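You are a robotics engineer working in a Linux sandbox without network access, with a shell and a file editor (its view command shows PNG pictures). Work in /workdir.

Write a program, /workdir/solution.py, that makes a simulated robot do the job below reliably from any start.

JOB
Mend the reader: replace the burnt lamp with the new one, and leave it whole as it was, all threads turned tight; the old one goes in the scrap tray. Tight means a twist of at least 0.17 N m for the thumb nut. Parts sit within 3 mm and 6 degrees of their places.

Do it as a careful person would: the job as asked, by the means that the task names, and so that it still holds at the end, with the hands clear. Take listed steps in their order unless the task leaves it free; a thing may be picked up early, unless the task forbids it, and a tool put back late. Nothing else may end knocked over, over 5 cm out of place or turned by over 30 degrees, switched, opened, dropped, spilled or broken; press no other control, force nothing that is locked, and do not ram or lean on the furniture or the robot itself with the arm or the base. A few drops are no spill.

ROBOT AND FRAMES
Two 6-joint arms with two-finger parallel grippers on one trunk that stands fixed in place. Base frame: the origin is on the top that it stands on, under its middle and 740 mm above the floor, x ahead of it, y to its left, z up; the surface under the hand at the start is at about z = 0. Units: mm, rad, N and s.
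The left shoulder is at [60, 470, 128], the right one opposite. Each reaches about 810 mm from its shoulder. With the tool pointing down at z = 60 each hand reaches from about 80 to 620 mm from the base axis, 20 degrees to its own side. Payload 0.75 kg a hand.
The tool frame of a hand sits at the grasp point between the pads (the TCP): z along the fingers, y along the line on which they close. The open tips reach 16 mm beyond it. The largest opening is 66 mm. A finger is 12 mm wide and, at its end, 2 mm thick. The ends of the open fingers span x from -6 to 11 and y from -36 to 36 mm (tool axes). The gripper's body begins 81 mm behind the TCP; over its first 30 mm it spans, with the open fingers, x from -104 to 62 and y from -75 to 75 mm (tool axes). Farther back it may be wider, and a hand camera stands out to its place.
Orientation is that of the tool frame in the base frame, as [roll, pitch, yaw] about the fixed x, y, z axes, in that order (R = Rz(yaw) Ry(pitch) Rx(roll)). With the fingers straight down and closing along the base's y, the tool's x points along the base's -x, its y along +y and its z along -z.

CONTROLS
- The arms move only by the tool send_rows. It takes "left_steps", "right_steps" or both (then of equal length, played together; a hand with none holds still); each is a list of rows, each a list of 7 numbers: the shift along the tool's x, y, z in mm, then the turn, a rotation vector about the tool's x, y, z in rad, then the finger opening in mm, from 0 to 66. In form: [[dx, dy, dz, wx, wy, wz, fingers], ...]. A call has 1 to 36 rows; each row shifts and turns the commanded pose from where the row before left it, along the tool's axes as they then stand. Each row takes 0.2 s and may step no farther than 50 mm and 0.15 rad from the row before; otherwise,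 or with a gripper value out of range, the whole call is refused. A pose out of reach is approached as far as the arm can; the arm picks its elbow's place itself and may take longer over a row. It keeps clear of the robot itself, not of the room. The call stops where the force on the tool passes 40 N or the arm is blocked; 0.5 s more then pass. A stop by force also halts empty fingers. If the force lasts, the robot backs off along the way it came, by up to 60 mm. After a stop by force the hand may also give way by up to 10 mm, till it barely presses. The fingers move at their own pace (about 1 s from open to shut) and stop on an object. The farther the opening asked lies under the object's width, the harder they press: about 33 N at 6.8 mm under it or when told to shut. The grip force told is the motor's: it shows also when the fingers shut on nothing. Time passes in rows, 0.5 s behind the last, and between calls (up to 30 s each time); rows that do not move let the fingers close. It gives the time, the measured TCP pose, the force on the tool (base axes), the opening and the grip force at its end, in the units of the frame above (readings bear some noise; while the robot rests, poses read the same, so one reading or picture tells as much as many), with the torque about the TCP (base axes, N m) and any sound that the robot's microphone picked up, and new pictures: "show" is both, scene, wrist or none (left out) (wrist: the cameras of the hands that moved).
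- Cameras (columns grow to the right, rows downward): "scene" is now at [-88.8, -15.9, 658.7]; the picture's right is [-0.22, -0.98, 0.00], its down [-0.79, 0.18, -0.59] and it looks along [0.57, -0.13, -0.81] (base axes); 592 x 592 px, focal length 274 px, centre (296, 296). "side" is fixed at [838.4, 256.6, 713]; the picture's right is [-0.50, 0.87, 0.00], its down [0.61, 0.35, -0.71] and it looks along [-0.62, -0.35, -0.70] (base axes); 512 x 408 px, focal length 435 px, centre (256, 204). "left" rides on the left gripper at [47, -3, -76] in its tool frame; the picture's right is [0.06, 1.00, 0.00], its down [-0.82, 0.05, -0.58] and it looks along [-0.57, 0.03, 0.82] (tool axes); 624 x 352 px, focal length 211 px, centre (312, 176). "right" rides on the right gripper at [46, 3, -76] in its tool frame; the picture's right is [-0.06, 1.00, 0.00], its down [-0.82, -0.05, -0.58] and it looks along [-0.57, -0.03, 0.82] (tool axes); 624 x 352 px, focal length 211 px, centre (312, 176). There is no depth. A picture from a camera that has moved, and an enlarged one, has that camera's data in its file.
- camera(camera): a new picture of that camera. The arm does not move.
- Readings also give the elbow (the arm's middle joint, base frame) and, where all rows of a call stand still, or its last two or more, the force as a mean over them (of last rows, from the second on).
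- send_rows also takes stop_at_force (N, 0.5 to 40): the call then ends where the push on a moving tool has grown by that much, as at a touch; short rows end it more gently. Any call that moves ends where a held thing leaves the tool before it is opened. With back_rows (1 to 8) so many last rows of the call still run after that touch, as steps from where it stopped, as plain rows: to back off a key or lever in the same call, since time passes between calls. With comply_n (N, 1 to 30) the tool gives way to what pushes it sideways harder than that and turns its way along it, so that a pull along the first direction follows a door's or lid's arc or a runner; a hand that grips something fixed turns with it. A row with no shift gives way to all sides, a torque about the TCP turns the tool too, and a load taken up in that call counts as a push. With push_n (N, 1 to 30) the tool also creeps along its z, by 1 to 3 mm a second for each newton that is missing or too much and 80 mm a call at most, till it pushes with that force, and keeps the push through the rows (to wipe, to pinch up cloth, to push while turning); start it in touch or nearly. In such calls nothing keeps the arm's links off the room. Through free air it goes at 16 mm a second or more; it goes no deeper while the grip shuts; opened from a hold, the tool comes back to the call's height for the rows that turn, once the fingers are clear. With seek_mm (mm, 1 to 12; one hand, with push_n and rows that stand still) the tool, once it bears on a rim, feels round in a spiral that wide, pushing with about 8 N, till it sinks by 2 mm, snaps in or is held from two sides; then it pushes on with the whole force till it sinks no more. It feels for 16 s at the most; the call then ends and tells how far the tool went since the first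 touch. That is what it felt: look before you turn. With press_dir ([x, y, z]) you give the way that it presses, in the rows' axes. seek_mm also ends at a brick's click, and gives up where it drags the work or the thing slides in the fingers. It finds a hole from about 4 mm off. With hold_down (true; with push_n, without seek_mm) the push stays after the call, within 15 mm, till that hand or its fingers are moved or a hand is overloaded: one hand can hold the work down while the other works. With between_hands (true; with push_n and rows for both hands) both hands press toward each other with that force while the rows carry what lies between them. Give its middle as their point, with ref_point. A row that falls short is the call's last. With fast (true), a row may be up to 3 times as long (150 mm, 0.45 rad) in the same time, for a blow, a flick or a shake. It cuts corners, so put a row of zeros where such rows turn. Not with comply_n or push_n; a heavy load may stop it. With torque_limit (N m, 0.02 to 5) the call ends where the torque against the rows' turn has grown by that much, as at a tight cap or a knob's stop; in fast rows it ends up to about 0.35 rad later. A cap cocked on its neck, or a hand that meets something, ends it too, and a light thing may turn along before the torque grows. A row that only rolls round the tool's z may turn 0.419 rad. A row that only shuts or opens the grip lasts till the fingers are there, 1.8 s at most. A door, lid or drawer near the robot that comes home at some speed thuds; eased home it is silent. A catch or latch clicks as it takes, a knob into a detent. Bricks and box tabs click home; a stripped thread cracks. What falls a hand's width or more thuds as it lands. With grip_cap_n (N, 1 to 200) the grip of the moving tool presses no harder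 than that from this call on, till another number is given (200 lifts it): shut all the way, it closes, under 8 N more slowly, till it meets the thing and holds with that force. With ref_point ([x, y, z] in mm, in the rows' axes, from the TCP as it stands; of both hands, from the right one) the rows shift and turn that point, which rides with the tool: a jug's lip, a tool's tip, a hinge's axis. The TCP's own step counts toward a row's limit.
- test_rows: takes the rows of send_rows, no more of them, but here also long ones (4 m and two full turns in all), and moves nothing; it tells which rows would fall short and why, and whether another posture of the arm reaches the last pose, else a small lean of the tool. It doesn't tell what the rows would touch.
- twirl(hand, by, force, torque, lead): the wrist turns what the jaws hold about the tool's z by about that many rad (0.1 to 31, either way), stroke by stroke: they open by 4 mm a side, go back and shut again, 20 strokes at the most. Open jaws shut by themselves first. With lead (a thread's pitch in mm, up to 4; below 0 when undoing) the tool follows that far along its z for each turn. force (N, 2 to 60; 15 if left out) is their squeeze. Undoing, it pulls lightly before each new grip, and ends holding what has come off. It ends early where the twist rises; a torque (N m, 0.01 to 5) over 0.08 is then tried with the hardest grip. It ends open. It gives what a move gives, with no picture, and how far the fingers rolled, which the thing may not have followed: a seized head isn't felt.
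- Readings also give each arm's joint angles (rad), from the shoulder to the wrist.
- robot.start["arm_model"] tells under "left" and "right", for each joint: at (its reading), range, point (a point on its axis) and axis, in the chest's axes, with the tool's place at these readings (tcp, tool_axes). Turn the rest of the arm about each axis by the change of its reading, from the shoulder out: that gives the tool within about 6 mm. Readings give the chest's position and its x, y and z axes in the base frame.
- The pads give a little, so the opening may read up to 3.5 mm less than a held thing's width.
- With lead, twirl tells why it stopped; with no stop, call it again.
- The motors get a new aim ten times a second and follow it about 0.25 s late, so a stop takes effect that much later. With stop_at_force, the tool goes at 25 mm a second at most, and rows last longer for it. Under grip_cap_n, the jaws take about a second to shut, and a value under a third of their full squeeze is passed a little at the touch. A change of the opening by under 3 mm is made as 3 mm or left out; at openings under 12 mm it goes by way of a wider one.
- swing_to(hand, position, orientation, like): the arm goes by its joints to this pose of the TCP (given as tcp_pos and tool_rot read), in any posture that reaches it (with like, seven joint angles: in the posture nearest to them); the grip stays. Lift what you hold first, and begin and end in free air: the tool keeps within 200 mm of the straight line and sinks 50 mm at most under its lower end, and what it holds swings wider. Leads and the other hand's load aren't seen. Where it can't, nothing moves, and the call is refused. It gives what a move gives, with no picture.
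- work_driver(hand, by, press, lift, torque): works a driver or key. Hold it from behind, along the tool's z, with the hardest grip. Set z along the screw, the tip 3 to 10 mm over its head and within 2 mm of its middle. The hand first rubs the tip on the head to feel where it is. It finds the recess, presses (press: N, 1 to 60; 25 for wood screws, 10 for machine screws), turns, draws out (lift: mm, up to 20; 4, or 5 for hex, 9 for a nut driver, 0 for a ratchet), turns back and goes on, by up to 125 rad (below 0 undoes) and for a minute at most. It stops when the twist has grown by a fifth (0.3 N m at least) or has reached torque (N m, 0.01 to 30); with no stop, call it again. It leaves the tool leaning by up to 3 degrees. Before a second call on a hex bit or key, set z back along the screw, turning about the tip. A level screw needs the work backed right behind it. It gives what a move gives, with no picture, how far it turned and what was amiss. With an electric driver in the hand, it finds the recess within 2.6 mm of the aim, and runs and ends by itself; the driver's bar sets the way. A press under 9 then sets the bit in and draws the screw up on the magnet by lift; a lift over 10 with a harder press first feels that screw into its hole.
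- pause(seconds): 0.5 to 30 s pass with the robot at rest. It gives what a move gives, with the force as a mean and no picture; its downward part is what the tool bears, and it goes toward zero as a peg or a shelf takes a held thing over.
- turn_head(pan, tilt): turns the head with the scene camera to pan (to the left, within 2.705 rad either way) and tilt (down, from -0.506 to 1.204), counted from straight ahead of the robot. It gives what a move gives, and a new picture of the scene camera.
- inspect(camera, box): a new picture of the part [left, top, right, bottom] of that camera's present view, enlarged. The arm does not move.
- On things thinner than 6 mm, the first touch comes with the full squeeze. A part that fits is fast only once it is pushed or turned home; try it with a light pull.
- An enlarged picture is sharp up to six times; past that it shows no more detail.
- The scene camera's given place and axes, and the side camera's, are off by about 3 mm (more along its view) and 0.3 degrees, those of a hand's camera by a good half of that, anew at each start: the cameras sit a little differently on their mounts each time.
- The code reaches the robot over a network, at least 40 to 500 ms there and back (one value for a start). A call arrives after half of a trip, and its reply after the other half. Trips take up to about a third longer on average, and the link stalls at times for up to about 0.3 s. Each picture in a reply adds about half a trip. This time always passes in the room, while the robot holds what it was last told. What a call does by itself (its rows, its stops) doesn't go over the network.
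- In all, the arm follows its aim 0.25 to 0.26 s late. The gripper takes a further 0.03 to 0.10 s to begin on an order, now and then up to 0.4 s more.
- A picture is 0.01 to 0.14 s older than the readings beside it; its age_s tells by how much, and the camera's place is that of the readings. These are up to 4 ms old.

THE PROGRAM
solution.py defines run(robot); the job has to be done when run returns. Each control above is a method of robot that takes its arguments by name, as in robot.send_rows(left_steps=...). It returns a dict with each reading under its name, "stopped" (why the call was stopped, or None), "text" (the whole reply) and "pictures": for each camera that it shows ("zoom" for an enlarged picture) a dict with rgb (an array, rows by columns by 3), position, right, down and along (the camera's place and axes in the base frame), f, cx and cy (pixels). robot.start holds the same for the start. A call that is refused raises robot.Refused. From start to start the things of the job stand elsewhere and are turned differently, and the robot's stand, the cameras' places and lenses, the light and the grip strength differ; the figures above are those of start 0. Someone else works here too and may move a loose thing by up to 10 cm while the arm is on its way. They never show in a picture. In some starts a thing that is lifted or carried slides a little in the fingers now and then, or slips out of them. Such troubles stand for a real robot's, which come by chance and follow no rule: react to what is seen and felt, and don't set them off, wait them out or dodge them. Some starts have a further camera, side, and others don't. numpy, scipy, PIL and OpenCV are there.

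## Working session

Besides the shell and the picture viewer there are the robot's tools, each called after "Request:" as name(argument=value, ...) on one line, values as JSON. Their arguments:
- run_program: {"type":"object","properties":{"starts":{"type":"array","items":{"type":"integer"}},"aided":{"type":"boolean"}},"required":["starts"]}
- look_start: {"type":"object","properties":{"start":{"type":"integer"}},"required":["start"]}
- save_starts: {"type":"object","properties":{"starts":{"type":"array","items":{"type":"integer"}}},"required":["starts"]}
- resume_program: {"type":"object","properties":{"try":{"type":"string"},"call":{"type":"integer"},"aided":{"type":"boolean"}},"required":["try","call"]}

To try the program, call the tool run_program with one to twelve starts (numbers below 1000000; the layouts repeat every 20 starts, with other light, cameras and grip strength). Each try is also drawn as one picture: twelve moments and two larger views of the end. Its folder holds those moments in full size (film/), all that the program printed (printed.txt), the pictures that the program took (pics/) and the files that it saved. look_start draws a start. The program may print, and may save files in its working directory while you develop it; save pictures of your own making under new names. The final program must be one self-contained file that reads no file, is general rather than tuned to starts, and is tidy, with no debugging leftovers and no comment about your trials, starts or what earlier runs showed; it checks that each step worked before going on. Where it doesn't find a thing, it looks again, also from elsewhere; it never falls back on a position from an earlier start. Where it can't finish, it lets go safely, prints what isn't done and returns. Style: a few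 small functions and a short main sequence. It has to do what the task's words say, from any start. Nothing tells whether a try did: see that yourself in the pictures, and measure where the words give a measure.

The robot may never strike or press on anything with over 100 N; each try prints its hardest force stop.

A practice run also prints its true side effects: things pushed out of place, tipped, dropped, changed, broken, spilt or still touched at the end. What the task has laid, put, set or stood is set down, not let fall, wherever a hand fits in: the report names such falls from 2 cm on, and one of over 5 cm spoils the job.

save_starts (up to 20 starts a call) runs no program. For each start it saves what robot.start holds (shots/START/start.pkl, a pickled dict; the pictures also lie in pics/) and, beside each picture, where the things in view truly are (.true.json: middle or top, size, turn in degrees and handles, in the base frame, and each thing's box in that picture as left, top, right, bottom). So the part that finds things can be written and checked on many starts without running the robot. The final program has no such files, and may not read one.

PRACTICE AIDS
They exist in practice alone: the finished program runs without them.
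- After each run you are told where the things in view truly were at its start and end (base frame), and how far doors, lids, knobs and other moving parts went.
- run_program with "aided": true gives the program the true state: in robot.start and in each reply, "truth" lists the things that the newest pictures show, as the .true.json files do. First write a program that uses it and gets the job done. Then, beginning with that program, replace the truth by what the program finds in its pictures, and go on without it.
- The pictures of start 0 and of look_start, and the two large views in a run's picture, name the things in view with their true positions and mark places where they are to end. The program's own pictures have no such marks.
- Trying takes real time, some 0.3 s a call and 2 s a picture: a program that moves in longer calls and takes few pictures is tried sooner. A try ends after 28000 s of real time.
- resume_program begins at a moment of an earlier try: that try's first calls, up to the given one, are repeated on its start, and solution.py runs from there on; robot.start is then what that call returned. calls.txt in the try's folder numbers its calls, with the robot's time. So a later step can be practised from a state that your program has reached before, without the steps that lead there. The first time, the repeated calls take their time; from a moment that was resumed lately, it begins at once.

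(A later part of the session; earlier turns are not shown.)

```bash
cd /workdir && cat src/p4_arm.py
```

```text
# ---------------------------------------------------------------- one arm

JOINTS = [0, 1, 3, 4, 5, 6]
STICTION = np.array([4, 11, 7, 2.2, 1.5, 4]) / 1000
# How far the arm may differ from its readings: joint zeros, sag of shoulder and elbow, the stand's
# place, the camera's place and turn on its mount, and the joints' scale.
DOUBT = np.r_[[0.04] * 6, 0.01, 0.01, 8, 8, 8, 2, 2, 2, [0.003] * 3, [0.01] * 6]
VIEW_NOISE = np.diag([0.15] * 3 + [0.001] * 3) ** 2
WEIGHT = np.array([1, 1, 1, 100, 100, 100])
TIPS, OPEN, WRIST_STOP = 16, 66.0, 2.9


class Arm:
    """Moves one soft arm to true poses; it learns how they differ from its readings by looking at the reader."""

    def __init__(self, robot, side):
        self.robot, self.side = robot, side
        model = robot.start["arm_model"][side]
        chest = np.array(robot.start["chest position"]).round()
        self.home = np.array(model["at"])[JOINTS]
        self.axes = np.array(model["axis"])[JOINTS] / norm(model["axis"])[JOINTS, None]
        self.pivots = np.array(model["point"])[JOINTS] + chest
        self.home_tool = pose(model["tcp"] + chest, Rotation.from_matrix(np.transpose(model["tool_axes"])).as_matrix())
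        self.shoulder, self.spin = self.pivots[1], np.sign(self.axes[5, 2])
        self.errors, self.doubt, self.sightings = np.zeros(len(DOUBT)), np.diag(DOUBT ** 2), []
        self.stiction, self.opening, self.load, self.held = STICTION, OPEN, None, None
        self.note(robot.start)
        self.whole = View(robot.start["pictures"][side])
        self.mount = inv(self.read) @ self.whole.given
        self.lens_z = self.mount[2, 3]
        self.aim = self.q + self.sag(self.q)

    # ------------------------------------------------------------ where it is

    def forward(self, q):
        """The tool's pose and Jacobian at the joint angles q."""
        frame, axes, pivots = BASE, [], []
        turns = Rotation.from_rotvec(self.axes * (q - self.home)[:, None]).as_matrix()
        for axis, pivot, turn in zip(self.axes, self.pivots, turns):
            axes.append(frame[:3, :3] @ axis)
            pivots.append(carry(frame, pivot))
            frame = frame @ pose(pivot - turn @ pivot, turn)
        frame = frame @ self.home_tool
        return frame, np.c_[np.cross(axes, frame[:3, 3] - pivots), axes].T

    def levers(self, q):
        """How far the tool lies out from the shoulder and from the elbow, in half metres."""
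        return -self.forward(q)[1][2, 1:3] / 500

    def sag(self, q):
        """How far the aim must lie from q to hold the arm there."""
        return np.r_[0, -(0.018 + (self.load.sag if self.load else 0)) * self.levers(q), 0, 0, 0]

    def true(self, q, errors=None):
        """The tool's true pose at the joint readings q."""
        e = self.errors if errors is None else errors
        off = e[:6] + np.r_[0, e[6:8] * self.levers(q), 0, 0, 0] + e[17:] * (q - self.home)
        return pose(e[8:11]) @ self.forward(q + off)[0]

    def lens(self, errors=None):
        """The camera's true pose in the tool frame."""
        return nudged(BASE, (self.errors if errors is None else errors)[11:17]) @ self.mount

    def eye(self, q, errors=None):
        return self.true(q, errors) @ self.lens(errors)

    @property
    def tool(self):
        return self.true(self.q)

    def outward(self, position):
        """How far out from the shoulder a place lies, and in which direction."""
        x, y = np.moveaxis(position[..., :2] - self.shoulder[:2], -1, 0)
        return np.hypot(x, y), np.arctan2(y, x)

    def overreach(self, frame):
        """How much farther out a pose lies than the arm reaches with ease, as a shift."""
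        wrist = carry(frame, -200 * UP)
        distance, heading = self.outward(wrist)
        return carry(upright(yaw=heading), [max(0, distance - np.sqrt(590 ** 2 - (wrist[2] - self.shoulder[2]) ** 2)), 0, 0])

    def reaches(self, position, z):
        return not self.overreach(hand_at([*position[:2], z])).any()

    def in_reach(self, frame):
        return pose(-self.overreach(frame)) @ frame

    def outline(self):
        """Points on the underside of the gripper and of its load, in the tool frame."""
        return np.vstack([gripper_points(self.width)] + ([carry(self.held, self.load.underside())] if self.load else []))

    def sweep(self, start, end):
        """About the poses that the tool passes between two others."""
        turn = wrapped(self.outward(end[:3, 3])[1] - self.outward(start[:3, 3])[1])
        turn += self.spin * (self.roll_for(end) - self.roll_for(start))
        return [pose((1 - s) * start[:3, 3] + s * end[:3, 3], (upright(yaw=s * turn) @ start)[:3, :3])
                for s in np.linspace(0, 1, 25)] + [end]

    def roll_for(self, goal):
        """About the wrist's roll that a pose calls for."""
        return self.spin * wrapped(yaw_of(goal) - self.outward(goal[:3, 3])[1])

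    def solve(self, goal):
        """The joint readings at which the tool is truly at the goal."""
        q = np.r_[self.q[:5], self.roll_for(goal)]
        for _ in range(60):
            miss = gap(goal, self.true(q))
            if norm(miss[:3]) < 0.02 and norm(miss[3:]) < 1e-4:
                return np.r_[q[:5], np.clip(wrapped(q[5]), -3.03, 3.03)]
            step = np.linalg.solve(self.forward(q)[1], miss)
            q += step * min(1, 0.2 / abs(step).max())
            q[2] = max(q[2], 0.12)
        raise Failed(f"the {self.side} arm does not reach {goal[:3, 3].round()}")

    def joints_at(self, read):
        """The joint readings, made finer by a read pose of the tool."""
        frame, jacobian = self.forward(self.q)
        weight = np.array([1, 1, 1, 200, 200, 200])
        system = np.r_[jacobian * weight[:, None], 50 * np.eye(6)]
        return self.q + np.linalg.lstsq(system, np.r_[gap(read, frame) * weight, np.zeros(6)], rcond=None)[0]

    def note(self, reply):
        self.reply = reply
        self.read = pose(reply[self.side + "_tcp_pos"], Rotation.from_euler("xyz", reply[self.side + "_tool_rot"]).as_matrix())
        self.q = np.array(reply[self.side + "_joint angles"])[JOINTS]
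        self.q = self.joints_at(self.read)
        self.width = reply[self.side + "_grip_width"]
        self.twist = reply[self.side + "_ft_torque"][2]

    # ------------------------------------------------------------ what it sees

    def behind_fingers(self, rays):
        lens, half = self.lens(), self.width / 2
        rays = rays @ lens[:3, :3].T
        to_tips = (TIPS - lens[2, 3]) / np.maximum(rays[..., 2], 1e-3)
        x = lens[0, 3] + rays[..., 0] * to_tips
        y = lens[1, 3] + rays[..., 1] * np.minimum(to_tips, (lens[0, 3] + 14) / np.maximum(-rays[..., 0], 1e-3))
        return (abs(y) > half - 2) & (x < 9 - 0.12 * (abs(y) - half))

    def picture(self, points=None):
        """A new view from the hand's camera, placed where the camera truly is; enlarged round the points, if given."""
        if points is None:
            view = View(self.robot.camera(camera=self.side)["pictures"][self.side], self.behind_fingers)
        else:
            self.whole.camera = self.eye(self.q)
            picture = self.robot.inspect(camera=self.side, box=self.whole.box_round(points))["pictures"]["zoom"]
            view = View(picture, self.behind_fingers, 3.5 * norm(points - self.whole.camera[:3, 3]).mean())
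        view.q = self.joints_at(view.given @ inv(self.mount))
        view.camera = self.eye(view.q)
        return view

    def measure_fingers(self):
        """Learns from the apparent spacing of the open fingertips how far behind them the camera sits."""
        edges = np.vstack([line((-2, y, TIPS), (7, y, TIPS), (0, -np.sign(y), 0), LIGHTER) for y in (-OPEN / 2, OPEN / 2)])
        view = self.picture(carry(self.tool, edges[:, PLACE]))
        view.camera, view.hidden = self.lens(), None
        guess = find(view, edges, lattice([0], either_way(4, 0.5), either_way(6, 1)), [BASE], 0.7)[0]
        seen, _, share = fit_outline(view, guess, edges, (), np.diag([0.01, 3, 3, 1e-4, 1e-4, 1e-4]) ** 2)
        if share > 0.7:
            self.lens_z = view.camera[2, 3] - seen[2, 3]
        return share > 0.7

    def measure_load(self):
        """Learns how the load sits in the fingers now."""
        thing, turn = self.load, np.kron(np.eye(2), self.held[:3, :3])
        view = self.picture(carry(self.tool @ self.held, thing.edges[:, PLACE]))
        view.camera = self.lens()
        spots = self.held[:3, 3] + lattice(either_way(8, 1), [0], either_way(6, 1))
        guess = find(view, thing.edges, spots, [pose(turn=self.held[:3, :3])], 1.5)[0]
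        spread = turn.T @ np.diag([3, 1, 2, 0.002, 0.002, 0.02 if thing.period else 1e-4]) ** 2 @ turn
        seen, _, share = fit_outline(view, guess, thing.edges, thing.solids, spread)
        if share > 0.6:
            self.held = seen
        return share

    def calibrate(self, view, thing, start, reaches):
        """Refines the arm's errors by a view of a thing whose pose is known. Tells if the outline matched."""
        frame = thing.pose
        lever = slopes(lambda e: six(inv(frame) @ view.camera @ inv(self.eye(view.q, e)) @ frame), self.errors)
        noise = slopes(lambda s: six(inv(frame) @ view.camera @ inv(nudged(view.camera, s)) @ frame), np.zeros(6))
        noise = noise @ VIEW_NOISE @ noise.T
        spread = lever @ self.doubt @ lever.T + noise
        seen, information, share = fit_outline(view, start, thing.edges, thing.solids, spread, reaches)
        if share > 0.6:
            sizes, directions = np.linalg.eigh(np.linalg.solve(np.eye(6) + information @ noise, information))
            self.sightings.append((view.q, inv(seen) @ view.camera, frame, (directions * np.sqrt(abs(sizes))).T))
            self.refit()
        return share > 0.6

    def refit(self):
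        def misses(scaled):
            e = scaled * DOUBT
            views = [weight @ six(camera @ inv(self.eye(q, e)) @ frame) for q, camera, frame, weight in self.sightings]
            return np.concatenate([scaled, [(self.lens(e)[2, 3] - self.lens_z) / 0.1], *views])

        best = least_squares(misses, self.errors / DOUBT, max_nfev=5)
        self.errors, self.doubt = best.x * DOUBT, inv(best.jac.T @ best.jac) * np.outer(DOUBT, DOUBT)

    # ------------------------------------------------------------ how it moves

    def send(self, steps, **options):
        """Plays steps of the aim. Gives the reason if the robot stopped them."""
        rows = [[*map(float, step), float(self.opening)] for step in steps]
        for first in range(0, len(rows), 36):
            self.note(self.robot.send_rows(**{self.side + "_steps": rows[first:first + 36]}, **options))
            if self.reply["stopped"]:
                self.aim = self.q + self.sag(self.q)
                break
        if self.load and self.width < self.load.width - 6:
            raise self.unload().lost("slipped from the fingers")
        return self.reply["stopped"]

    def way(self, start, end, shares):
        """Poses along the straight way between two postures."""
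        a, b = self.forward(start)[0][:3, 3], self.forward(end)[0][:3, 3]
        return [pose(a + s * (b - a), self.forward(start + s * (end - start))[0][:3, :3]) for s in shares]

    def steps(self, aim, pace):
        """Moves the aim smoothly, by about `pace` mm a row, and gives the steps."""
        start, self.aim = self.aim, aim
        sample = self.way(start, aim, np.linspace(0, 1, 9))
        length, turn = sum(norm(gap(b, a).reshape(2, 3)) for a, b in zip(sample, sample[1:]))
        shares = np.linspace(0, 1, int(max(length / pace, turn / 0.095)) + 2)
        path = self.way(start, aim, shares - 0.4 * np.sin(2 * np.pi * shares) / (2 * np.pi))
        return [six(inv(a) @ b) for a, b in zip(path, path[1:])]

    def drive(self, target, pace=30, press=False):
        """Takes up the joints' friction, moves to the joint readings, and slackens unless it is to press."""
        slack = np.sign(target - self.q) * (abs(target - self.q) > 0.0006) * self.stiction
        steps = self.steps(self.q + self.sag(self.q) + slack, 30) + self.steps(target + self.sag(target) + slack, pace)
        steps += [np.zeros(6)] * 2 + ([] if press else self.steps(target + self.sag(target), 30))
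        stopped = self.send(steps)
        if stopped:
            raise Failed(f"the {self.side} arm was stopped: {stopped}")

    def go(self, goal, within=np.inf, pace=30):
        """Takes the tool to a true pose in free air; with `within` (mm) it goes on till it is that near."""
        miss = gap(goal, self.tool)
        for near in within * np.linspace(1, 2.5, 16):
            target = self.trimmed(miss) if norm(miss * WEIGHT) < 4 else self.solve(goal)
            way = np.sign(target - self.q) * (abs(target - self.q) > 0.0006)
            self.drive(target, pace)
            miss = gap(goal, self.tool)
            if norm(miss[:3]) > 20:
                raise Failed(f"the {self.side} arm fell short of {goal[:3, 3].round()}")
            short = (target - self.q) * way
            self.aim = self.aim - 0.3 * short * way
            self.stiction = np.clip(self.stiction + 0.15 * short, 0.5 * STICTION, 2 * STICTION)
            if norm(miss[:3] * [1, 1, 0.6]) < near and norm(miss[3:]) < 0.01 * near:
                break

    def trimmed(self, miss):
        """Joint readings that make up for a small miss with little motion."""
        jacobian = self.forward(self.q)[1] * WEIGHT[:, None]
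        return self.q + np.linalg.solve(jacobian.T @ jacobian + 30 ** 2 * np.eye(6), jacobian.T @ (miss * WEIGHT))

    def lower(self, goal, beyond):
        """Sinks to the goal, and at most `beyond` mm past it, till the tool bears on something.
        Gives how far above the goal that was."""
        for height in np.arange(self.tool[2, 3] - goal[2, 3] - 2.3, -beyond - 2.3, -2.3):
            before = self.tool[2, 3]
            self.drive(self.solve(raised(goal, height)), pace=2, press=True)
            lag = self.tool[2, 3] - goal[2, 3] - height
            if lag > (4 if before - self.tool[2, 3] < 0.6 else 6.5) or self.reply[self.side + "_force"][2] > 20:
                break
        return self.tool[2, 3] - goal[2, 3]

    def relax(self):
        """Stops pressing."""
        self.drive(self.q)

    def roll(self, angle, step=0.41, **options):
        """Turns the wrist alone, anticlockwise as seen from above. Gives the reason if the robot stopped it."""
        count = int(abs(angle) / step) + 1
        self.aim = self.aim + np.r_[np.zeros(5), self.spin * angle]
        return self.send([np.r_[np.zeros(5), -angle / count]] * count, **options)

    def roll_to(self, angle, **options):
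        return self.roll(angle - self.spin * self.aim[5], **options)

    def fingers(self, opening):
        self.opening = min(opening, OPEN)
        self.send([np.zeros(6)] * 2)

    def grip(self, thing):
        self.fingers(0)
        if abs(self.width - thing.width) > 4:
            self.fingers(thing.width + 18)
            raise thing.lost("is not between the fingers")

    def take(self, thing):
        """Counts the gripped thing as the load."""
        self.load, self.held, thing.pose = thing, inv(self.tool) @ thing.pose, None

    def unload(self):
        """Counts the load as standing where it is, and gives it."""
        thing, there, self.load = self.load, self.tool @ self.held, None
        thing.pose = upright(there[:3, 3], yaw_of(there))
        return thing
```

```bash
cd /workdir && cat src/p5_bench.py
```

```text
# ---------------------------------------------------------------- finding and moving things

MARGIN = 15
TURNS, LEANS = np.arange(24) * np.pi / 12, (0, 0.25, -0.25)
OFFSETS = np.vstack([np.zeros((2, 3))] + [size * rim(1, 0, ANY, count=6)[[0, 3, 1, 4, 2, 5], OUT] for size in (1.5, 3)])
# Views of the reader, from an arm's shoulder: ahead of it, aside of it, height, and turn of the hand.
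VIEWPOINTS = [(-20, 0, 200, 0), (0, 0, 170, 1.4), (0, 0, 170, -1.4), (50, 50, 160, 0.8), (50, -50, 160, -0.8),
              (-70, 0, 160, 0)]


def field(step, near=40, far=500):
    """Spots on the table ahead of the robot."""
    return lattice(np.arange(near, far, step), either_way(460, step), [0])


class Bench:
    """The things on the table and the two arms that move them."""

    def __init__(self, robot):
        self.robot = robot
        self.arms = [Arm(robot, "left"), Arm(robot, "right")]
        self.leaflet, self.reader, self.tray, self.cover = new_leaflet(), new_reader(), new_tray(), new_cover()
        self.new_lamp = new_ring("new lamp", -LIGHTER, BOARD, diodes=12)
        self.burnt_lamp = new_ring("burnt lamp", ANY, BOARD)
        self.diffuser = new_ring("diffuser", -REDDER, BOARD + RING_HEIGHT)
        self.nuts, self.posts = [new_nut(number + 1) for number in range(4)], []
        self.things = robot_body(self.arms) + [self.leaflet, self.reader, self.tray, self.cover, self.new_lamp,
                                               self.burnt_lamp, self.diffuser, *self.nuts]

    def others(self, but=None):
        return [thing for thing in self.things + self.posts if thing.pose is not None and thing is not but]

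    def distances(self, points, but=None):
        return np.array([thing.distance(points) for thing in self.others(but)])

    def seat(self, z, stud=(0, 0, 0)):
        """A place on the reader."""
        return self.reader.pose @ pose(z * UP + stud)

    # ------------------------------------------------------------ ways

    def route(self, arm, goal):
        """The lowest way up, across and down to the goal that keeps clear of all things, else the clearest."""
        start, outline, best = arm.tool, arm.outline(), (-np.inf, [])
        lowest = max(start[2, 3], goal[2, 3])
        for height in np.arange(lowest, max(lowest + 1, 300), 8):
            a, b = (arm.in_reach(raised(end, height - end[2, 3])) for end in (start, goal))
            for stops in ([a, b], [a, pose(a[:3, 3], b[:3, :3]), b], [a, pose(b[:3, 3], a[:3, :3]), b]):
                passed = [carry(frame, outline) for leg in zip(stops, stops[1:]) for frame in arm.sweep(*leg)]
                clearance = self.distances(np.vstack(passed)).min()
                if clearance > MARGIN:
                    return stops
                if clearance > best[0] + 1:
                    best = clearance, stops
        if best[0] < 0:
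            raise Failed(f"the {arm.side} arm has no clear way to {goal[:3, 3].round()}")
        return best[1]

    def follow(self, arm, goal):
        for stop in self.route(arm, goal) + [goal]:
            if norm(gap(stop, arm.tool) * [1, 1, 1, 100, 100, 100]) > 3:
                arm.go(stop)

    def rest(self, arm):
        """Takes the hand up and to its own side."""
        spot = np.array([arm.shoulder[0] + 240, 0.83 * arm.shoulder[1], 240])
        if norm(arm.tool[:3, 3] - spot) > 40:
            self.follow(arm, hand_at(spot, arm.outward(spot)[1]))

    def travel(self, arm, goal):
        """Takes the hand to the goal, or as near as it reaches with ease, with the other hand out of the way."""
        self.rest(self.arms[arm is self.arms[0]])
        self.follow(arm, arm.in_reach(goal))

    def viewpoint(self, arm, centre, ahead, aside, z, turn):
        spot = carry(upright(centre * [1, 1, 0], arm.outward(centre)[1]), [ahead, aside, z])
        self.travel(arm, hand_at(spot, arm.outward(spot)[1] + turn))

    # ------------------------------------------------------------ looking

    def resting_places(self, thing):
        """The spots where a thing may stand: on the table, or at its level on the reader."""
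        spots, size = field(thing.grain), 0.7 * (thing.radius + thing.half.min())
        if thing.level:
            spots[self.reader.aside(spots) < 0, 2] = thing.level
        for other in self.others(thing):
            if other.extent > 0.9 * thing.extent:
                spots = spots[(other.distance(spots) > size) | (abs(spots[:, 2] - other.position[2]) > 8)]
        return spots

    def overview(self):
        for arm in self.arms:
            self.rest(arm)
        return View(self.robot.turn_head(pan=0, tilt=1.05)["pictures"]["scene"])

    def enlarged(self, whole, points):
        return View(self.robot.inspect(camera="scene", box=whole.box_round(points))["pictures"]["zoom"])

    def seek_from_above(self, thing):
        """Looks for a thing with the head's camera. Gives its pose, or None."""
        whole = self.overview()
        if thing is self.leaflet:
            spots = field(thing.grain, 300, 800)
            return thing.fit(whole, thing.search(whole, spots, either_way(0.8, 0.04)), 1)
        spots = self.resting_places(thing)
        guess = thing.search(self.enlarged(whole, spots), spots)
        return thing.fit(self.enlarged(whole, carry(guess, lattice((-90, 90), (-90, 90), (0, thing.height)))), guess, 1)

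    def seek_by_hand(self, thing, centre):
        """Looks round a place with the hands' cameras. Gives the thing's pose, or None."""
        spots = self.resting_places(thing)
        for place in ((0, 0, 210, 0), (60, 80, 210, -0.8), (60, -80, 210, 0.8), (-60, 0, 210, 0)):
            for arm in sorted(self.arms, key=lambda arm: arm.outward(centre)[0]):
                self.viewpoint(arm, centre, *place)
                guess = thing.search(arm.picture(), spots)
                seen = thing.fit(arm.picture(carry(guess, thing.underside())), guess)
                if seen is not None:
                    return seen

    def seek(self, thing, last):
        """Finds a thing wherever it is, with the turn nearest to that of its last pose."""
        thing.pose = None
        for _ in range(2):
            seen = self.seek_from_above(thing)
            seen = self.seek_by_hand(thing, last[:3, 3]) if seen is None else seen
            if seen is not None:
                turn = wrapped(yaw_of(seen) - yaw_of(last), thing.period or 2 * np.pi)
                thing.pose, thing.lost_at = upright(seen[:3, 3], yaw_of(last) + turn), None
                return
        raise Failed(f"the {thing.name} is nowhere to be seen")

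    def look(self, arm, thing, span):
        """Sees with the hand's camera where a thing stands, within `span` mm of where it should."""
        steps = either_way(span, thing.grain)
        view = arm.picture(thing.position + (thing.extent + span) * rim(1, 0, ANY)[:, OUT] + thing.height * UP)
        yaws = yaw_of(thing.pose) + (either_way(0.3, 0.06) if thing.period else np.zeros(1))
        load = [Thing("load", arm.load.height, arm.load.extent, at=arm.tool @ arm.held)] if arm.load else []
        guess = thing.search(view, thing.position + lattice(steps, steps, [0]), yaws)
        seen = thing.fit(view, guess, posts=self.posts[:1] + load)
        if seen is None:
            raise thing.lost("is not where it was")
        thing.pose = seen

    def calibrate(self, arm):
        """Lets an arm learn its errors from views of the closed reader."""
        reader = self.reader
        if not arm.measure_fingers():
            raise Failed(f"the {arm.side} camera does not show the fingers")
        for place in VIEWPOINTS:
            self.viewpoint(arm, reader.position, *place)
            view, steps = arm.picture(), either_way(12 if arm.sightings else 44, 2)
            spots = reader.position + lattice(steps, steps, [0])
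            guess = find(view, reader.edges, spots, [pose(turn=reader.pose[:3, :3])], 2.5)[0]
            if arm.calibrate(view, reader, guess, (8, 6, 4, 3, 2, 2)):
                arm.calibrate(arm.picture(carry(reader.pose, reader.edges[:, PLACE])), reader, reader.pose, (3, 2, 2))
        if len(arm.sightings) < 8:
            raise Failed(f"the {arm.side} camera does not show the reader")

    def survey(self):
        """Finds the things of the job and calibrates the arms."""
        for thing in (self.leaflet, self.reader):
            thing.pose = self.seek_from_above(thing)
        if self.reader.pose is None:
            raise Failed("the reader is nowhere to be seen")
        self.reader.pose = upright(self.reader.position * [1, 1, 0], wrapped(yaw_of(self.reader.pose), np.pi / 2))
        self.posts = reader_posts(self.reader.pose)
        self.cover.pose = self.burnt_lamp.pose = self.seat(BOARD)
        self.diffuser.pose = self.seat(BOARD + RING_HEIGHT)
        for nut, stud in zip(self.nuts, STUDS):
            nut.pose = self.seat(COVER_TOP, stud)
        for arm in self.arms:
            self.calibrate(arm)
        for thing in (self.tray, self.new_lamp):
            self.seek(thing, self.reader.pose)

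    # ------------------------------------------------------------ choosing

    def free_spot(self, thing, arms):
        """A place on the table with room round it: on one arm's own side, or between two."""
        spots = field(10, 100, 440)
        for arm in arms:
            spots = spots[[arm.reaches(spot, 100) and arm.outward(spot)[0] > 230 for spot in spots]]
        if len(arms) == 1:
            spots = spots[spots[:, 1] * np.sign(arms[0].shoulder[1]) > 150]
        needed = [110 if other.position[2] + other.height > 50 else thing.extent + 35 for other in self.others(thing)]
        room = (self.distances(spots, thing).T - needed).min(1)
        return pose(spots[np.argmax(np.minimum(room, 0) - 0.02 * norm(spots - self.reader.position))])

    def awkwardness(self, arm, thing, tool):
        """How cramped a hand is that holds a thing with this pose of the tool."""
        gaps = self.distances(carry(tool, gripper_points(min(thing.width + 16, OPEN))), thing).min(1)
        roll, overreach = abs(arm.roll_for(tool)), norm(arm.overreach(tool))
        return (np.maximum(MARGIN - gaps, 0) ** 2).sum() + 2 * roll ** 2 + 1000 * (roll > 2.6) + overreach ** 2

    def choose_grasp(self, arm, thing, goal, period):
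        """The easiest grasp, in the thing's frame, and the goal turned by the easiest multiple of the period."""
        options = []
        for lean in LEANS:
            grasps = [hand_at((thing.grip - 11) * UP, turn, lean) @ pose(-11 * UP) for turn in TURNS]
            take, leave = ([self.awkwardness(arm, thing, end @ grasp) for grasp in grasps] for end in (thing.pose, goal))
            options += [(take[g] + leave[(g + t) % 24] + 200 * abs(lean), grasps[g], goal @ upright(yaw=TURNS[t]))
                        for g in range(24) for t in range(0, 24, round(period / TURNS[1]))]
        return min(options, key=lambda option: option[0])[1:]

    # ------------------------------------------------------------ picking and putting

    def nearest_arm(self, position):
        return min(self.arms, key=lambda arm: arm.outward(position)[0])

    def on_reader(self, frame):
        return self.reader.aside(frame[:3, 3]) < 0

    def clear_of_posts(self, frame):
        """How far a thing must rise from that pose to be free."""
        return READER_TOP + 3 - frame[2, 3] if self.on_reader(frame) else 15

    def pick(self, arm, thing, goal, period):
        """Looks where the thing is now and takes it up. Gives the goal, turned as suits the grasp."""
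        arm.fingers(thing.width + 18)
        self.travel(arm, raised(thing.pose @ self.choose_grasp(arm, thing, goal, period)[0], 60))
        self.look(arm, thing, 25)
        grasp, goal = self.choose_grasp(arm, thing, goal, period)
        self.travel(arm, raised(thing.pose @ grasp, 60))
        arm.go(raised(thing.pose @ grasp, thing.height + TIPS - thing.grip + 8), 1.5)
        self.look(arm, thing, 6)
        arm.go(thing.pose @ grasp, 1)
        arm.grip(thing)
        rise = self.clear_of_posts(thing.pose)
        arm.take(thing)
        arm.go(raised(arm.tool, rise), pace=5)
        return goal

    def let_go(self, arm):
        """Leaves the load where it bears, and sees that it stands there."""
        arm.relax()
        thing = arm.unload()
        arm.fingers(thing.width + 16)
        arm.go(raised(arm.tool, 18), pace=10)
        arm.go(arm.in_reach(raised(arm.tool, 35)))
        self.look(arm, thing, 10)

    def put_down(self, arm, goal):
        """Sets the load on the table or in the tray."""
        self.travel(arm, raised(goal, 45) @ inv(arm.held))
        arm.go(raised(goal, 14) @ inv(arm.held), 3, pace=10)
        if arm.lower(goal @ inv(arm.held), 12) > 12:
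            raise Failed(f"something is in the way of the {arm.load.name}")
        self.let_go(arm)

    def offer(self, arm, goal):
        """Lowers the load over the reader's posts, at the goal and then round it, till the caller is content.
        Yields how far above the goal it came to bear."""
        thing, free = arm.load, self.clear_of_posts(goal)
        self.travel(arm, raised(goal, free + 12) @ inv(arm.held))
        for offset in OFFSETS:
            arm.measure_load()
            seated = pose(offset) @ goal @ inv(arm.held)
            arm.go(raised(seated, free), 1.2, pace=10)
            arm.go(raised(seated, min(free, thing.entry)), 0.7, pace=5)
            yield arm.lower(seated, 3)
            arm.drive(arm.solve(raised(arm.tool, 6)), pace=3)
        raise Failed(f"the {thing.name} does not go into its place")

    def put_on(self, arm, goal):
        """Seats the load on the reader."""
        thing = arm.load
        any(height < 2.5 for height in self.offer(arm, goal))
        self.let_go(arm)
        if norm(thing.position - goal[:3, 3]) > 3:
            raise Failed(f"the {thing.name} does not sit in its place")

    def empty_hands(self):
        """Sets down whatever the hands hold."""
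        for arm in self.arms:
            if arm.load:
                self.put_down(arm, self.free_spot(arm.load, [arm]))

    def recover(self):
        """After a failure: frees the hands, finds what is lost, and sets down what is held."""
        for arm in self.arms:
            if not arm.load:
                arm.fingers(arm.width + 20)
        for thing in self.things:
            if thing.lost_at is not None:
                self.seek(thing, thing.lost_at)
        self.empty_hands()

    def fetch(self, thing, goal, period=TURNS[1]):
        """Takes a thing up with an arm that reaches the goal, by way of the table if need be.
        Gives that arm and the goal, turned as suits the grasp."""
        arm, taker = self.nearest_arm(thing.position), self.nearest_arm(goal[:3, 3])
        if taker is not arm:
            if taker.reaches(thing.position, 100 + thing.position[2] / 2):
                arm = taker
            elif not arm.reaches(goal[:3, 3], 100 + goal[2, 3] / 2):
                self.put_down(arm, self.pick(arm, thing, self.free_spot(thing, self.arms), TURNS[1]))
                arm = taker
        return arm, self.pick(arm, thing, goal, period)

    def set_aside(self, thing):
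        self.put_down(*self.fetch(thing, self.free_spot(thing, [self.nearest_arm(thing.position)])))

    def install(self, thing, period):
        """Puts a thing in its place on the reader, turned by any multiple of the period."""
        self.put_on(*self.fetch(thing, self.seat(thing.level), period))
```

```bash
cd /workdir && cat src/p6_job.py; cat dev/hooks.py dev/r.py dev/ed.py
```

```text
# ---------------------------------------------------------------- thumb nuts

THREAD, STROKE = 6, WRIST_STOP / np.pi   # mm that a nut rises till it is free, and in one stroke of the wrist
SNUG, TIGHT = 0.35, 0.48                 # N m as read, of which the wrist's friction takes up to 0.15


def on_stud(bench, nut):
    return min(norm((nut.position - bench.seat(0, stud)[:3, 3])[:2]) for stud in STUDS) < 4


def reach_nut(bench, nut):
    """Sets the open fingers of the nearest arm round a nut on its stud. Gives that arm."""
    arm = bench.nearest_arm(nut.position)
    arm.fingers(nut.width + 20)
    above = hand_at(nut.position + (nut.height + TIPS + 5) * UP, arm.outward(nut.position)[1])
    bench.travel(arm, raised(above, 12))
    arm.go(above, 1.5)
    arm.go(hand_at(nut.position + nut.grip * UP, yaw_of(above)), 1.5)
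    return arm


def grip_nut(arm, nut, roll):
    """Winds the open hand back to a roll of the wrist and takes the nut anew."""
    arm.fingers(nut.width + 20)
    arm.roll_to(roll)
    arm.go(hand_at(nut.position + nut.grip * UP, yaw_of(arm.tool)), 1.3)
    arm.grip(nut)


def leave_nut(arm, nut):
    arm.fingers(nut.width + 20)
    arm.go(raised(arm.tool, 20), pace=10)


def comes_off(arm):
    """Pulls lightly on the gripped nut. Tells if it follows."""
    arm.relax()
    low = arm.tool
    arm.drive(arm.solve(raised(low, 8)), pace=2)
    if arm.tool[2, 3] - low[2, 3] > 3:
        return True
    arm.drive(arm.solve(low))
    return False


def unscrew(bench, nut):
    if not on_stud(bench, nut):
        return bench.set_aside(nut)
    arm = reach_nut(bench, nut)
    for _ in range(11):
        grip_nut(arm, nut, -WRIST_STOP)
        arm.roll_to(WRIST_STOP)
        nut.pose[2, 3] = min(nut.position[2] + STROKE, COVER_TOP + THREAD)
        if nut.position[2] == COVER_TOP + THREAD:
            grip_nut(arm, nut, 0)
            held = inv(arm.tool) @ nut.pose
            if comes_off(arm):
                nut.pose = arm.tool @ held
                arm.take(nut)
                arm.go(raised(arm.tool, 6), pace=4)
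                return bench.put_down(arm, bench.free_spot(nut, [arm]))
    raise Failed(f"the {nut.name} does not come off")


def start_thread(bench, nut, seat):
    """Brings a nut to its stud and turns it on, without letting go, till it holds. Gives the arm that did it."""
    arm = bench.fetch(nut, seat)[0]
    if abs(arm.held[2, 2]) < 0.99:
        bench.empty_hands()
        arm = bench.fetch(nut, seat)[0]
    wound = hand_at(UP, arm.outward(seat[:3, 3])[1] + WRIST_STOP) @ arm.held
    for _ in bench.offer(arm, upright(seat[:3, 3], yaw_of(wound))):
        arm.roll_to(-WRIST_STOP, step=0.25)
        if not comes_off(arm):
            arm.load, nut.pose = None, raised(seat, -STROKE)
            return arm


def wrench(arm, nut):
    """Turns a seated nut on in small steps. Tells if it is tight."""
    nut.pose[2, 3], twists = COVER_TOP, [0, 0]
    grip_nut(arm, nut, 1)
    while len(twists) < 16 and sorted(twists)[-2] < TIGHT:
        arm.roll(-0.05)
        twists.append(arm.twist)
    return sorted(twists)[-2] > SNUG


def screw_on(bench, nut, stud):
    if on_stud(bench, nut):
        arm = reach_nut(bench, nut)
    else:
        arm = start_thread(bench, nut, bench.seat(COVER_TOP + THREAD, stud))
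    for _ in range(10):
        left = nut.position[2] - COVER_TOP
        grip_nut(arm, nut, WRIST_STOP)
        arm.drive(arm.solve(raised(arm.tool, -1)), press=True)
        if arm.roll_to(-WRIST_STOP, step=0.41 if left > 1.3 else 0.2, torque_limit=0.15) and wrench(arm, nut):
            return leave_nut(arm, nut)
        nut.pose[2, 3] = COVER_TOP + max(left - STROKE, 0)
    raise Failed(f"the {nut.name} does not turn tight")


def tighten(bench, nut):
    arm = reach_nut(bench, nut)
    tight = wrench(arm, nut)
    leave_nut(arm, nut)
    if not tight:
        raise Failed(f"the {nut.name} is not tight")


# ---------------------------------------------------------------- the job

def scrap(bench):
    arm, goal = bench.fetch(bench.burnt_lamp, raised(bench.tray.pose, TRAY_FLOOR))
    bench.travel(arm, raised(goal, 70) @ inv(arm.held))
    bench.look(arm, bench.tray, 14)
    bench.put_down(arm, pose(bench.tray.position + TRAY_FLOOR * UP, goal[:3, :3]))


def plan(bench):
    return [("find the things", bench.survey),
            *[(f"take off the {nut.name}", unscrew, bench, nut) for nut in bench.nuts],
            ("take off the cover", bench.set_aside, bench.cover),
            ("take off the diffuser", bench.set_aside, bench.diffuser),
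            ("scrap the burnt lamp", scrap, bench),
            ("put in the new lamp", bench.install, bench.new_lamp, np.pi / 6),
            ("put on the diffuser", bench.install, bench.diffuser, 2 * np.pi),
            ("put on the cover", bench.install, bench.cover, 2 * np.pi),
            *[(f"screw on the {nut.name}", screw_on, bench, nut, stud) for nut, stud in zip(bench.nuts, STUDS)],
            *[(f"tighten the {nut.name}", tighten, bench, nut) for nut in bench.nuts],
            ("clear the hands", bench.overview)]


def attempt(bench, action, *args):
    """Does a step, and after a failure sets things right and begins it again."""
    for tried in range(5):
        try:
            if tried:
                bench.recover()
            return action(*args)
        except (Failed, bench.robot.Refused) as trouble:
            print(f"Trouble: {trouble}.")
    raise Failed("it went wrong five times")
import pickle, time, os, traceback, functools
_LOG=open('log.txt','w'); _TR=open('trace.txt','w')
ROBOT=None; DEPTH=[0]; IMS=[]
def log(*a):
    print(f'[{ROBOT._n-1+BASE_N}]'+' '*DEPTH[0],*a,file=_LOG); _LOG.flush()
def fr(T):
    if T is None: return 'None'
    z=T[:3,2]*np.sign(T[2,2])
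    return f'{T[:3,3].round(1)} yaw {np.degrees(yaw_of(T)):.1f} tilt {np.degrees(z[:2]).round(1)}'
def st(arm,tag=''):
    r=arm.reply; h=arm.side
    log(f"t={r['t']}",tag,h,fr(arm.tool),'F',r[h+'_force'],'T',r[h+'_ft_torque'],'w',r[h+'_grip_width'],r[h+'_gripper_force'],r['stopped'] or '')
def extra(r):
    keys=('t:','left_','right_','chest','head','left joints','right joints')
    return ' | '.join(l for l in r['text'].split('\n') if not l.startswith(keys))
def truth(r,name): return [(t['centre'],t['yaw'],t['tilt']) for t in r.get('truth',[]) if t['name']==name]
def brief(a):
    if isinstance(a,Arm): return a.side
    if isinstance(a,Thing): return a.name
    if isinstance(a,np.ndarray) and a.shape==(4,4): return fr(a)
    if isinstance(a,np.ndarray) and a.size<7: return str(a)
    if isinstance(a,(float,np.floating)): return f'{a:.2f}'
    if isinstance(a,(int,str,bool,np.bool_)) or a is None: return str(a)
    return '_'
def traced(owner,name,after=None,before=True):
    f=owner[name] if isinstance(owner,dict) else getattr(owner,name)
    @functools.wraps(f)
    def g(*a,**k):
        if before: log('>',name,*[brief(x) for x in a],k or '')
        DEPTH[0]+=1; n=ROBOT._n
        try: r=f(*a,**k)
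        except Failed as e: log('!!',name,repr(e)); raise
        finally: DEPTH[0]-=1
        if after: after(r,ROBOT._n-n,*a,**k)
        return r
    if isinstance(owner,dict): owner[name]=g
    else: setattr(owner,name,g)
def _go(r,n,arm,goal,within=None,pace=0):
    m=gap(goal,arm.tool); log('go',arm.side,fr(goal),within,'calls',n,'miss',m[:3].round(1),np.degrees(m[3:]).round(1),f"t={arm.reply['t']}")
traced(Arm,'go',_go,False)
traced(Arm,'lower',lambda r,n,arm,*a,**k:st(arm,f'lowered {r:.1f} calls {n}'),False)
traced(Arm,'grip',lambda r,n,arm,*a,**k:st(arm,'grip'),False)
traced(Arm,'measure_fingers',lambda r,n,arm:log('fingers',r,arm.lens_z-arm.mount[2,3]),False)
traced(Arm,'calibrate',lambda r,n,arm,*a:log('calibrate',r),False)
for _n in ('pick','put_down','park','seek','seek_by_hand','seek_from_above','put_on','fetch','recover','empty_hands'):
    if hasattr(Bench,_n): traced(Bench,_n)
traced(Bench,'look',lambda r,n,b,arm,thing,*a,**k:log('look',thing.name,fr(thing.pose),near_truth(thing.position+thing.height/2*UP,thing.name)),False)
traced(Arm,'roll',lambda r,n,arm,a,*b,**k:(a<0 and arm.width<30) and log(f'roll {a:.2f} q6 {arm.q[5]:.3f} twist {arm.twist} z {arm.tool[2,3]:.1f} w {arm.width}',r or ''),False)
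traced(globals(),'wrench',lambda r,n,arm,nut:log('wrench',r,'calls',n),False)
_co=comes_off
def comes_off(arm):
    z=arm.tool[2,3]; d=arm.drive; Z=[]
    def dd(*a,**k): d(*a,**k); Z.append((round(arm.tool[2,3]-z,1),arm.reply[arm.side+'_force'][2]))
    arm.drive=dd
    try: r=_co(arm)
    finally: del arm.drive
    log('comes_off',r,'z %.1f'%z,Z); return r
_pic=Arm.picture
class Spy:
    def __init__(s,r): s.r=r
    def __getattr__(s,n):
        f=getattr(s.r,n)
        if n not in('inspect','camera','turn_head'): return f
        def g(**k):
            global TRUTH
            r=f(**k); TRUTH=r.get('truth',[]); return r
        return g
TRUTH=[]
def near_truth(p,name):
    key={'thumb':'thumb nut','cover':'reader cover','diffuser':'diffuser ring'}.get(name.split()[0],name)
    c=[t for t in TRUTH if t['name']==key]
    if not c: return 'no truth'
    t=min(c,key=lambda t:norm(np.array(t['centre'])-p)); return f"TRUE {t['centre']} yaw {t['yaw']} tilt {t.get('tilt')} est-true {(p-t['centre']).round(1)}"
_ml=Arm.measure_load
def _ml2(arm):
    h=arm.held; r=_ml(arm); d=gap(arm.held,h); log('load',arm.load.name,r,'held',arm.held[:3,3],'change',d[:3],np.degrees(d[3:]),near_truth(carry(arm.tool@h,arm.load.height/2*UP),arm.load.name)); return r
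Arm.measure_load=_ml2
_fo=fit_outline
def fit_outline(view,guess,edges,solids,spread,*a):
    r=_fo(view,guess,edges,solids,spread,*a)
    if len(edges)<300:
        sc=find(view,edges,r[0][None,:3,3],[pose(turn=r[0][:3,:3])],1.5)[1]
        log('fit share %.2f score %.2f'%(r[2],sc),fr(r[0]),'pic',ROBOT._n-1)
        im=overlay(view,r[0],edges,solids,k=624/view.size[0]); pickle.dump(({k:v for k,v in view.__dict__.items() if k not in ('hidden','rgb')},view.rgb.astype(np.float16),guess,r[0]),open(f'fit_{ROBOT._n-1+BASE_N:04d}.pkl','wb')); cv2.imwrite(f'fit_{ROBOT._n-1+BASE_N:04d}.jpg',im[...,::-1])
    return r
_send=Arm.send
def _send2(arm,steps,**k):
    try: return _send(arm,steps,**k)
    finally:
        e=extra(arm.reply); r=arm.reply; h=arm.side
        print(f"[{ROBOT._n-1+BASE_N}] t={r['t']} {h} rows {len(steps)} tool {fr(arm.tool)} q {np.array2string(arm.q,precision=3)} aim-q {((arm.aim-arm.q-arm.sag(arm.q))*1000).round(1)} F {r[h+'_force']} tw {arm.twist} w {arm.width} {r[h+'_gripper_force']} stic {(arm.stiction*1000).round(1)}",file=_TR); _TR.flush()
        if e.strip(' |'): log('   note:',e[:300])
Arm.send=_send2
CLASSES={c.__name__:c for c in (Arm,Thing,View,Bench)}
class P(pickle.Pickler):
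    def persistent_id(self,o):
        if o is ROBOT: return 'robot'
        if isinstance(o,type) and o in CLASSES.values(): return o.__name__
class U(pickle.Unpickler):
    def persistent_load(self,i): return ROBOT if i=='robot' else CLASSES[i]
def save_state(bench,k):
    P(open(f'state_{k}.pkl','wb')).dump((bench,ROBOT._n-1+BASE_N)); log('STATE',k,'t',max(a.reply['t'] for a in bench.arms))
def load_state(path):
    global BASE_N
    bench,BASE_N=U(open(path,'rb')).load()
    for arm in bench.arms:
        arm.note(ROBOT.start)
        if not hasattr(arm,'stiction'): arm.stiction=STICTION
        if hasattr(arm,'bias'): arm.aim=arm.aim-arm.bias; del arm.bias
    g=globals(); A=g['Arm']; g['Arm']=lambda robot,side:[a for a in bench.arms if a.side==side][0]
    fresh=Bench(ROBOT); g['Arm']=A
    for t in bench.things:
        for f in fresh.things:
            if f.name==t.name: t.__dict__.update({k:v for k,v in f.__dict__.items() if k not in('pose','lost_at')}); t.__dict__.setdefault('lost_at',None)
    for t in bench.things+bench.posts: t.__dict__.setdefault('lost_at',None)
    if not hasattr(bench,'posts'): bench.posts=reader_posts(bench.reader.pose); bench.things=[t for t in bench.things if t.name not in ('lens','stud')]
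    for k,v in fresh.__dict__.items():
        if k not in bench.__dict__: bench.__dict__[k]=v
    return bench
BASE_N=0
def play(robot,resume=None,first=0,last=None,tweak=None):
    global ROBOT
    ROBOT=robot=Spy(robot)
    bench=load_state(resume) if resume else Bench(robot)
    if tweak: tweak(bench)
    try:
        for k,(text,action,*args) in list(enumerate(plan(bench)))[first:last]:
            log('=====',k,text); attempt(bench,action,*args); save_state(bench,k+1)
    except Exception as e:
        log(traceback.format_exc()); print('FAILED',repr(e)[:200]); return None
    return bench
def run(robot):
    play(robot)
def sub(path, a, b, n=1):
    path='/workdir/'+path
    s=open(path).read()
    assert s.count(a)>=1, (path,a)
    s=s.replace(a,b) if n==0 else s.replace(a,b,n)
    open(path,'w').write(s)
def between(path, a, b, new):
    path='/workdir/'+path
    s=open(path).read()
    i=s.index(a); j=s.index(b,i) if b else len(s)
    open(path,'w').write(s[:i]+new+s[j:])
```

```bash
cd /workdir && ls runs | tail -20 && for s in 33 34 22 27 37; do echo == $s; cat runs/033_start$s/printed.txt | head -12; done; cat dev/dbg.py mont.py; ls *.py; ls shots | wc -l
```

```text
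026_start31
026_start32
027_start25
028_start25
029_start25
030_start25
031_start25
032_start4
033_start22
033_start25
033_start27
033_start29
033_start32
033_start33
033_start34
033_start35
033_start36
033_start37
033_start38
033_start39
== 33
Trouble: something is in the way of the thumb nut 2.
Trouble: something is in the way of the thumb nut 2.
Trouble: something is in the way of the thumb nut 2.
Trouble: something is in the way of the thumb nut 2.
Trouble: something is in the way of the thumb nut 2.
FAILED Failed('it went wrong five times')
== 34
Trouble: the left camera does not show the fingers.
Trouble: the left camera does not show the fingers.
Trouble: the left camera does not show the fingers.
Trouble: the left camera does not show the fingers.
Trouble: the left camera does not show the fingers.
FAILED Failed('it went wrong five times')
== 22
Trouble: the left arm does not reach [375.  11.  37.].
Trouble: the left arm does not reach [375.  11.  36.].
Trouble: the left arm does not reach [375.  11.  37.].
Trouble: the left arm does not reach [375.  11.  37.].
Trouble: the left arm does not reach [375.  11.  36.].
FAILED Failed('it went wrong five times')
== 27
Trouble: the thumb nut 4 is not where it was.
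Trouble: the thumb nut 4 is nowhere to be seen.
Trouble: the thumb nut 4 is nowhere to be seen.
Trouble: the thumb nut 4 is nowhere to be seen.
Trouble: the thumb nut 4 is nowhere to be seen.
FAILED Failed('it went wrong five times')
== 37
Trouble: the left arm fell short of [280. 142. 108.].
np.set_printoptions(precision=2, suppress=True, linewidth=200)
def overlay(view, frame, edges, solids=(), k=1):
    im = cv2.resize(view.rgb, None, fx=k, fy=k, interpolation=cv2.INTER_CUBIC).clip(0,255).astype(np.uint8)
    seen = visible(view, frame, edges, solids)
    if len(seen):
        at, normal, found = find_edges(view, frame, seen, 2)
        uv = view.pixels(seen[:, :3], frame)
        good = found & (abs(((uv-at)*normal).sum(1)) < 1)
        for p, g in zip(uv, good):
            cv2.circle(im, tuple(int(v) for v in np.round(((p+.5)*k-.5)*16)), 14, (0,255,0) if g else (255,0,255), -1, cv2.LINE_AA, 4)
    return im
def grid(ims, cols, out):
    h=max(i.shape[0] for i in ims); w=max(i.shape[1] for i in ims)
    W=np.zeros((h*((len(ims)+cols-1)//cols),w*cols,3),np.uint8)
    for k,i in enumerate(ims): W[k//cols*h:k//cols*h+i.shape[0],k%cols*w:k%cols*w+i.shape[1]]=i
    cv2.imwrite(out,W[...,::-1])
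import sys
from PIL import Image, ImageDraw
def mont(files,out,cols=3,scale=1.0):
    ims=[Image.open(f).convert('RGB') for f in files]
    ims=[i.resize((int(i.width*scale),int(i.height*scale)),Image.LANCZOS) for i in ims]
    w=max(i.width for i in ims);h=max(i.height for i in ims)
    rows=(len(ims)+cols-1)//cols
    W=Image.new('RGB',(cols*w,rows*h))
    for k,i in enumerate(ims):
        ImageDraw.Draw(i).text((2,2),'/'.join(files[k].split('/')[-3:]).replace('pics/',''),fill=(255,255,0))
        W.paste(i,((k%cols)*w,(k//cols)*h))
    W.save(out)
if __name__=='__main__':
    mont(sys.argv[4:],sys.argv[1],int(sys.argv[2]),float(sys.argv[3]))
mont.py
solution.py
20
```

```bash
cd /workdir && python3 mont.py /tmp/a.png 4 0.6 $(for s in 0 2 7 13 14 17 12 5; do ls shots/$s/pics/*scene.png; done) && ls runs/033_start34 runs/033_start34/pics | head -40
```

```text
runs/033_start34:
calls.txt
film
film.png
fit_0005.jpg
fit_0005.pkl
fit_0009.jpg
fit_0009.pkl
fit_0012.jpg
fit_0012.pkl
fit_0016.jpg
fit_0016.pkl
fit_0019.jpg
fit_0019.pkl
fit_0023.jpg
fit_0023.pkl
fit_0026.jpg
fit_0026.pkl
fit_0030.jpg
fit_0030.pkl
fit_0033.jpg
fit_0033.pkl
fit_0037.jpg
fit_0037.pkl
log.txt
pics
printed.txt
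solution.py
trace.txt

runs/033_start34/pics:
000_left.json
000_left.png
000_right.json
000_right.png
000_scene.json
000_scene.png
000_side.json
000_side.png
006_scene.json
```

View /tmp/a.png

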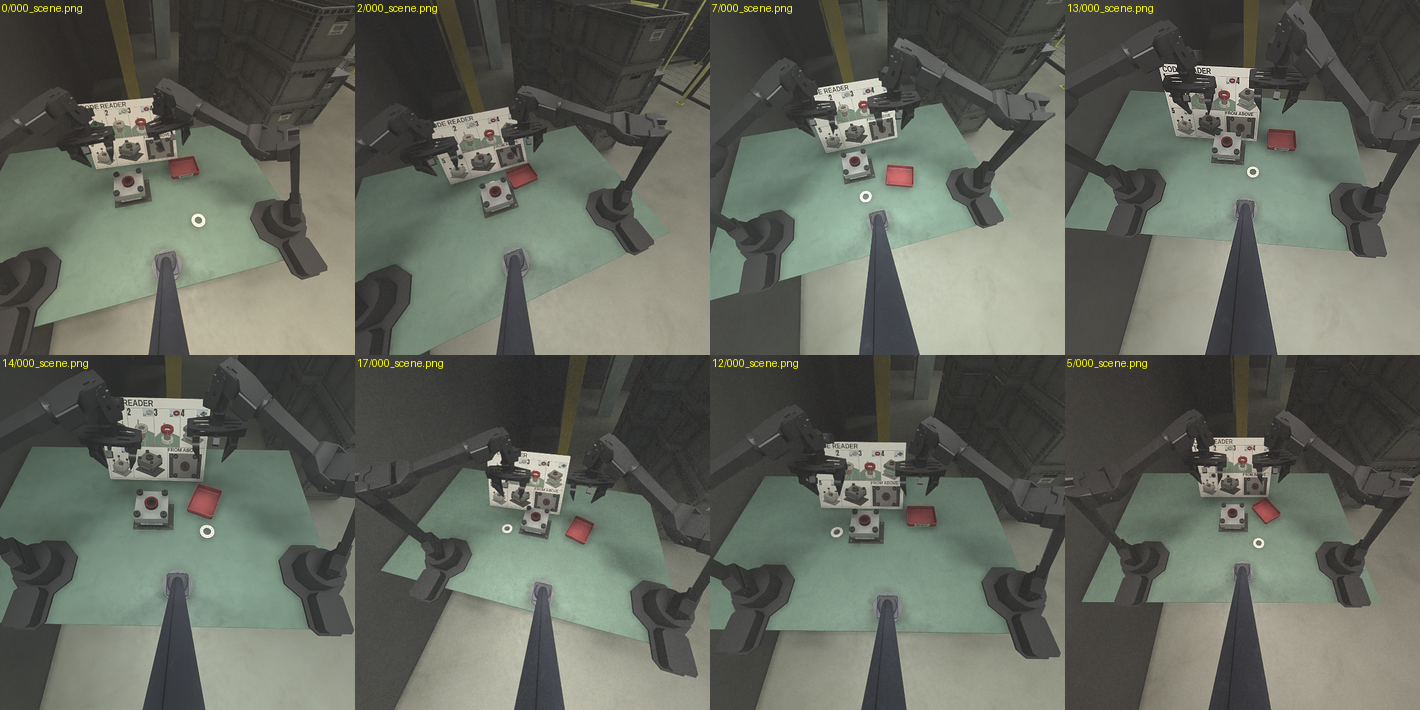

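```bash
cd /workdir && python3 mont.py /tmp/a.png 2 1.0 runs/033_start34/fit_0009.jpg runs/033_start34/pics/000_left.png runs/033_start35/pics/000_left.png runs/033_start34/pics/000_right.png; grep -h "fingers" runs/03[3]*/log.txt runs/026*/log.txt | grep -v Failed | awk '{print $3,$4}' | tr '\n' ';'; cat runs/033_start34/pics/000_left.json
```

```text
True 1.4406566540458243;True -2.1701202363024663;True -0.07433917604049611;True -2.590112239698044;True -2.3390000521344803;True 0.07931761348582711;True -0.914806823586332;True 2.092238400652448;True -3.198169090570431;True -0.5000895760349522;True -1.6071227261987815;True 0.907720594435645;False 0.0;False 0.0;False 0.0;False 0.0;False 0.0;True -0.8778170675929005;True 2.417500658313017;True -1.0146481270555512;True -2.575862051010958;True -0.6846571087073272;True -0.48540155702313825;True -2.921880136874279;True 0.3510234453412693;True -0.38290969869922264;True 2.8528081752391614;True -0.4386451006064078;True 0.4603359269652998;True 0.732873053026168;True 0.704554149437584;True 1.4402027696144017;True -2.1726380723684002;True 0.10385129555206163;True 0.45065382295578615;True -0.08280082173310177;True -2.5949758962045024;True -3.015390519692758;True -0.5070956113278129;True -2.3380826710119322;True 0.07447493004974604;True -4.7755262544586685;True -2.0988771617245305;True -0.9213113154710584;True 2.0926702088868296;True -2.240608638943897;True 0.20446416014017643;True -0.04963463227979048;True 1.400790672567382;{"position": [268.1, 158.5, 331.1], "right": [-0.0534, 0.9985, 0.0169], "down": [0.8251, 0.0345, 0.5638], "along": [0.5624, 0.044, -0.8257], "f": 210.7, "cx": 312.0, "cy": 176.0, "age_s": 0.047}
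```

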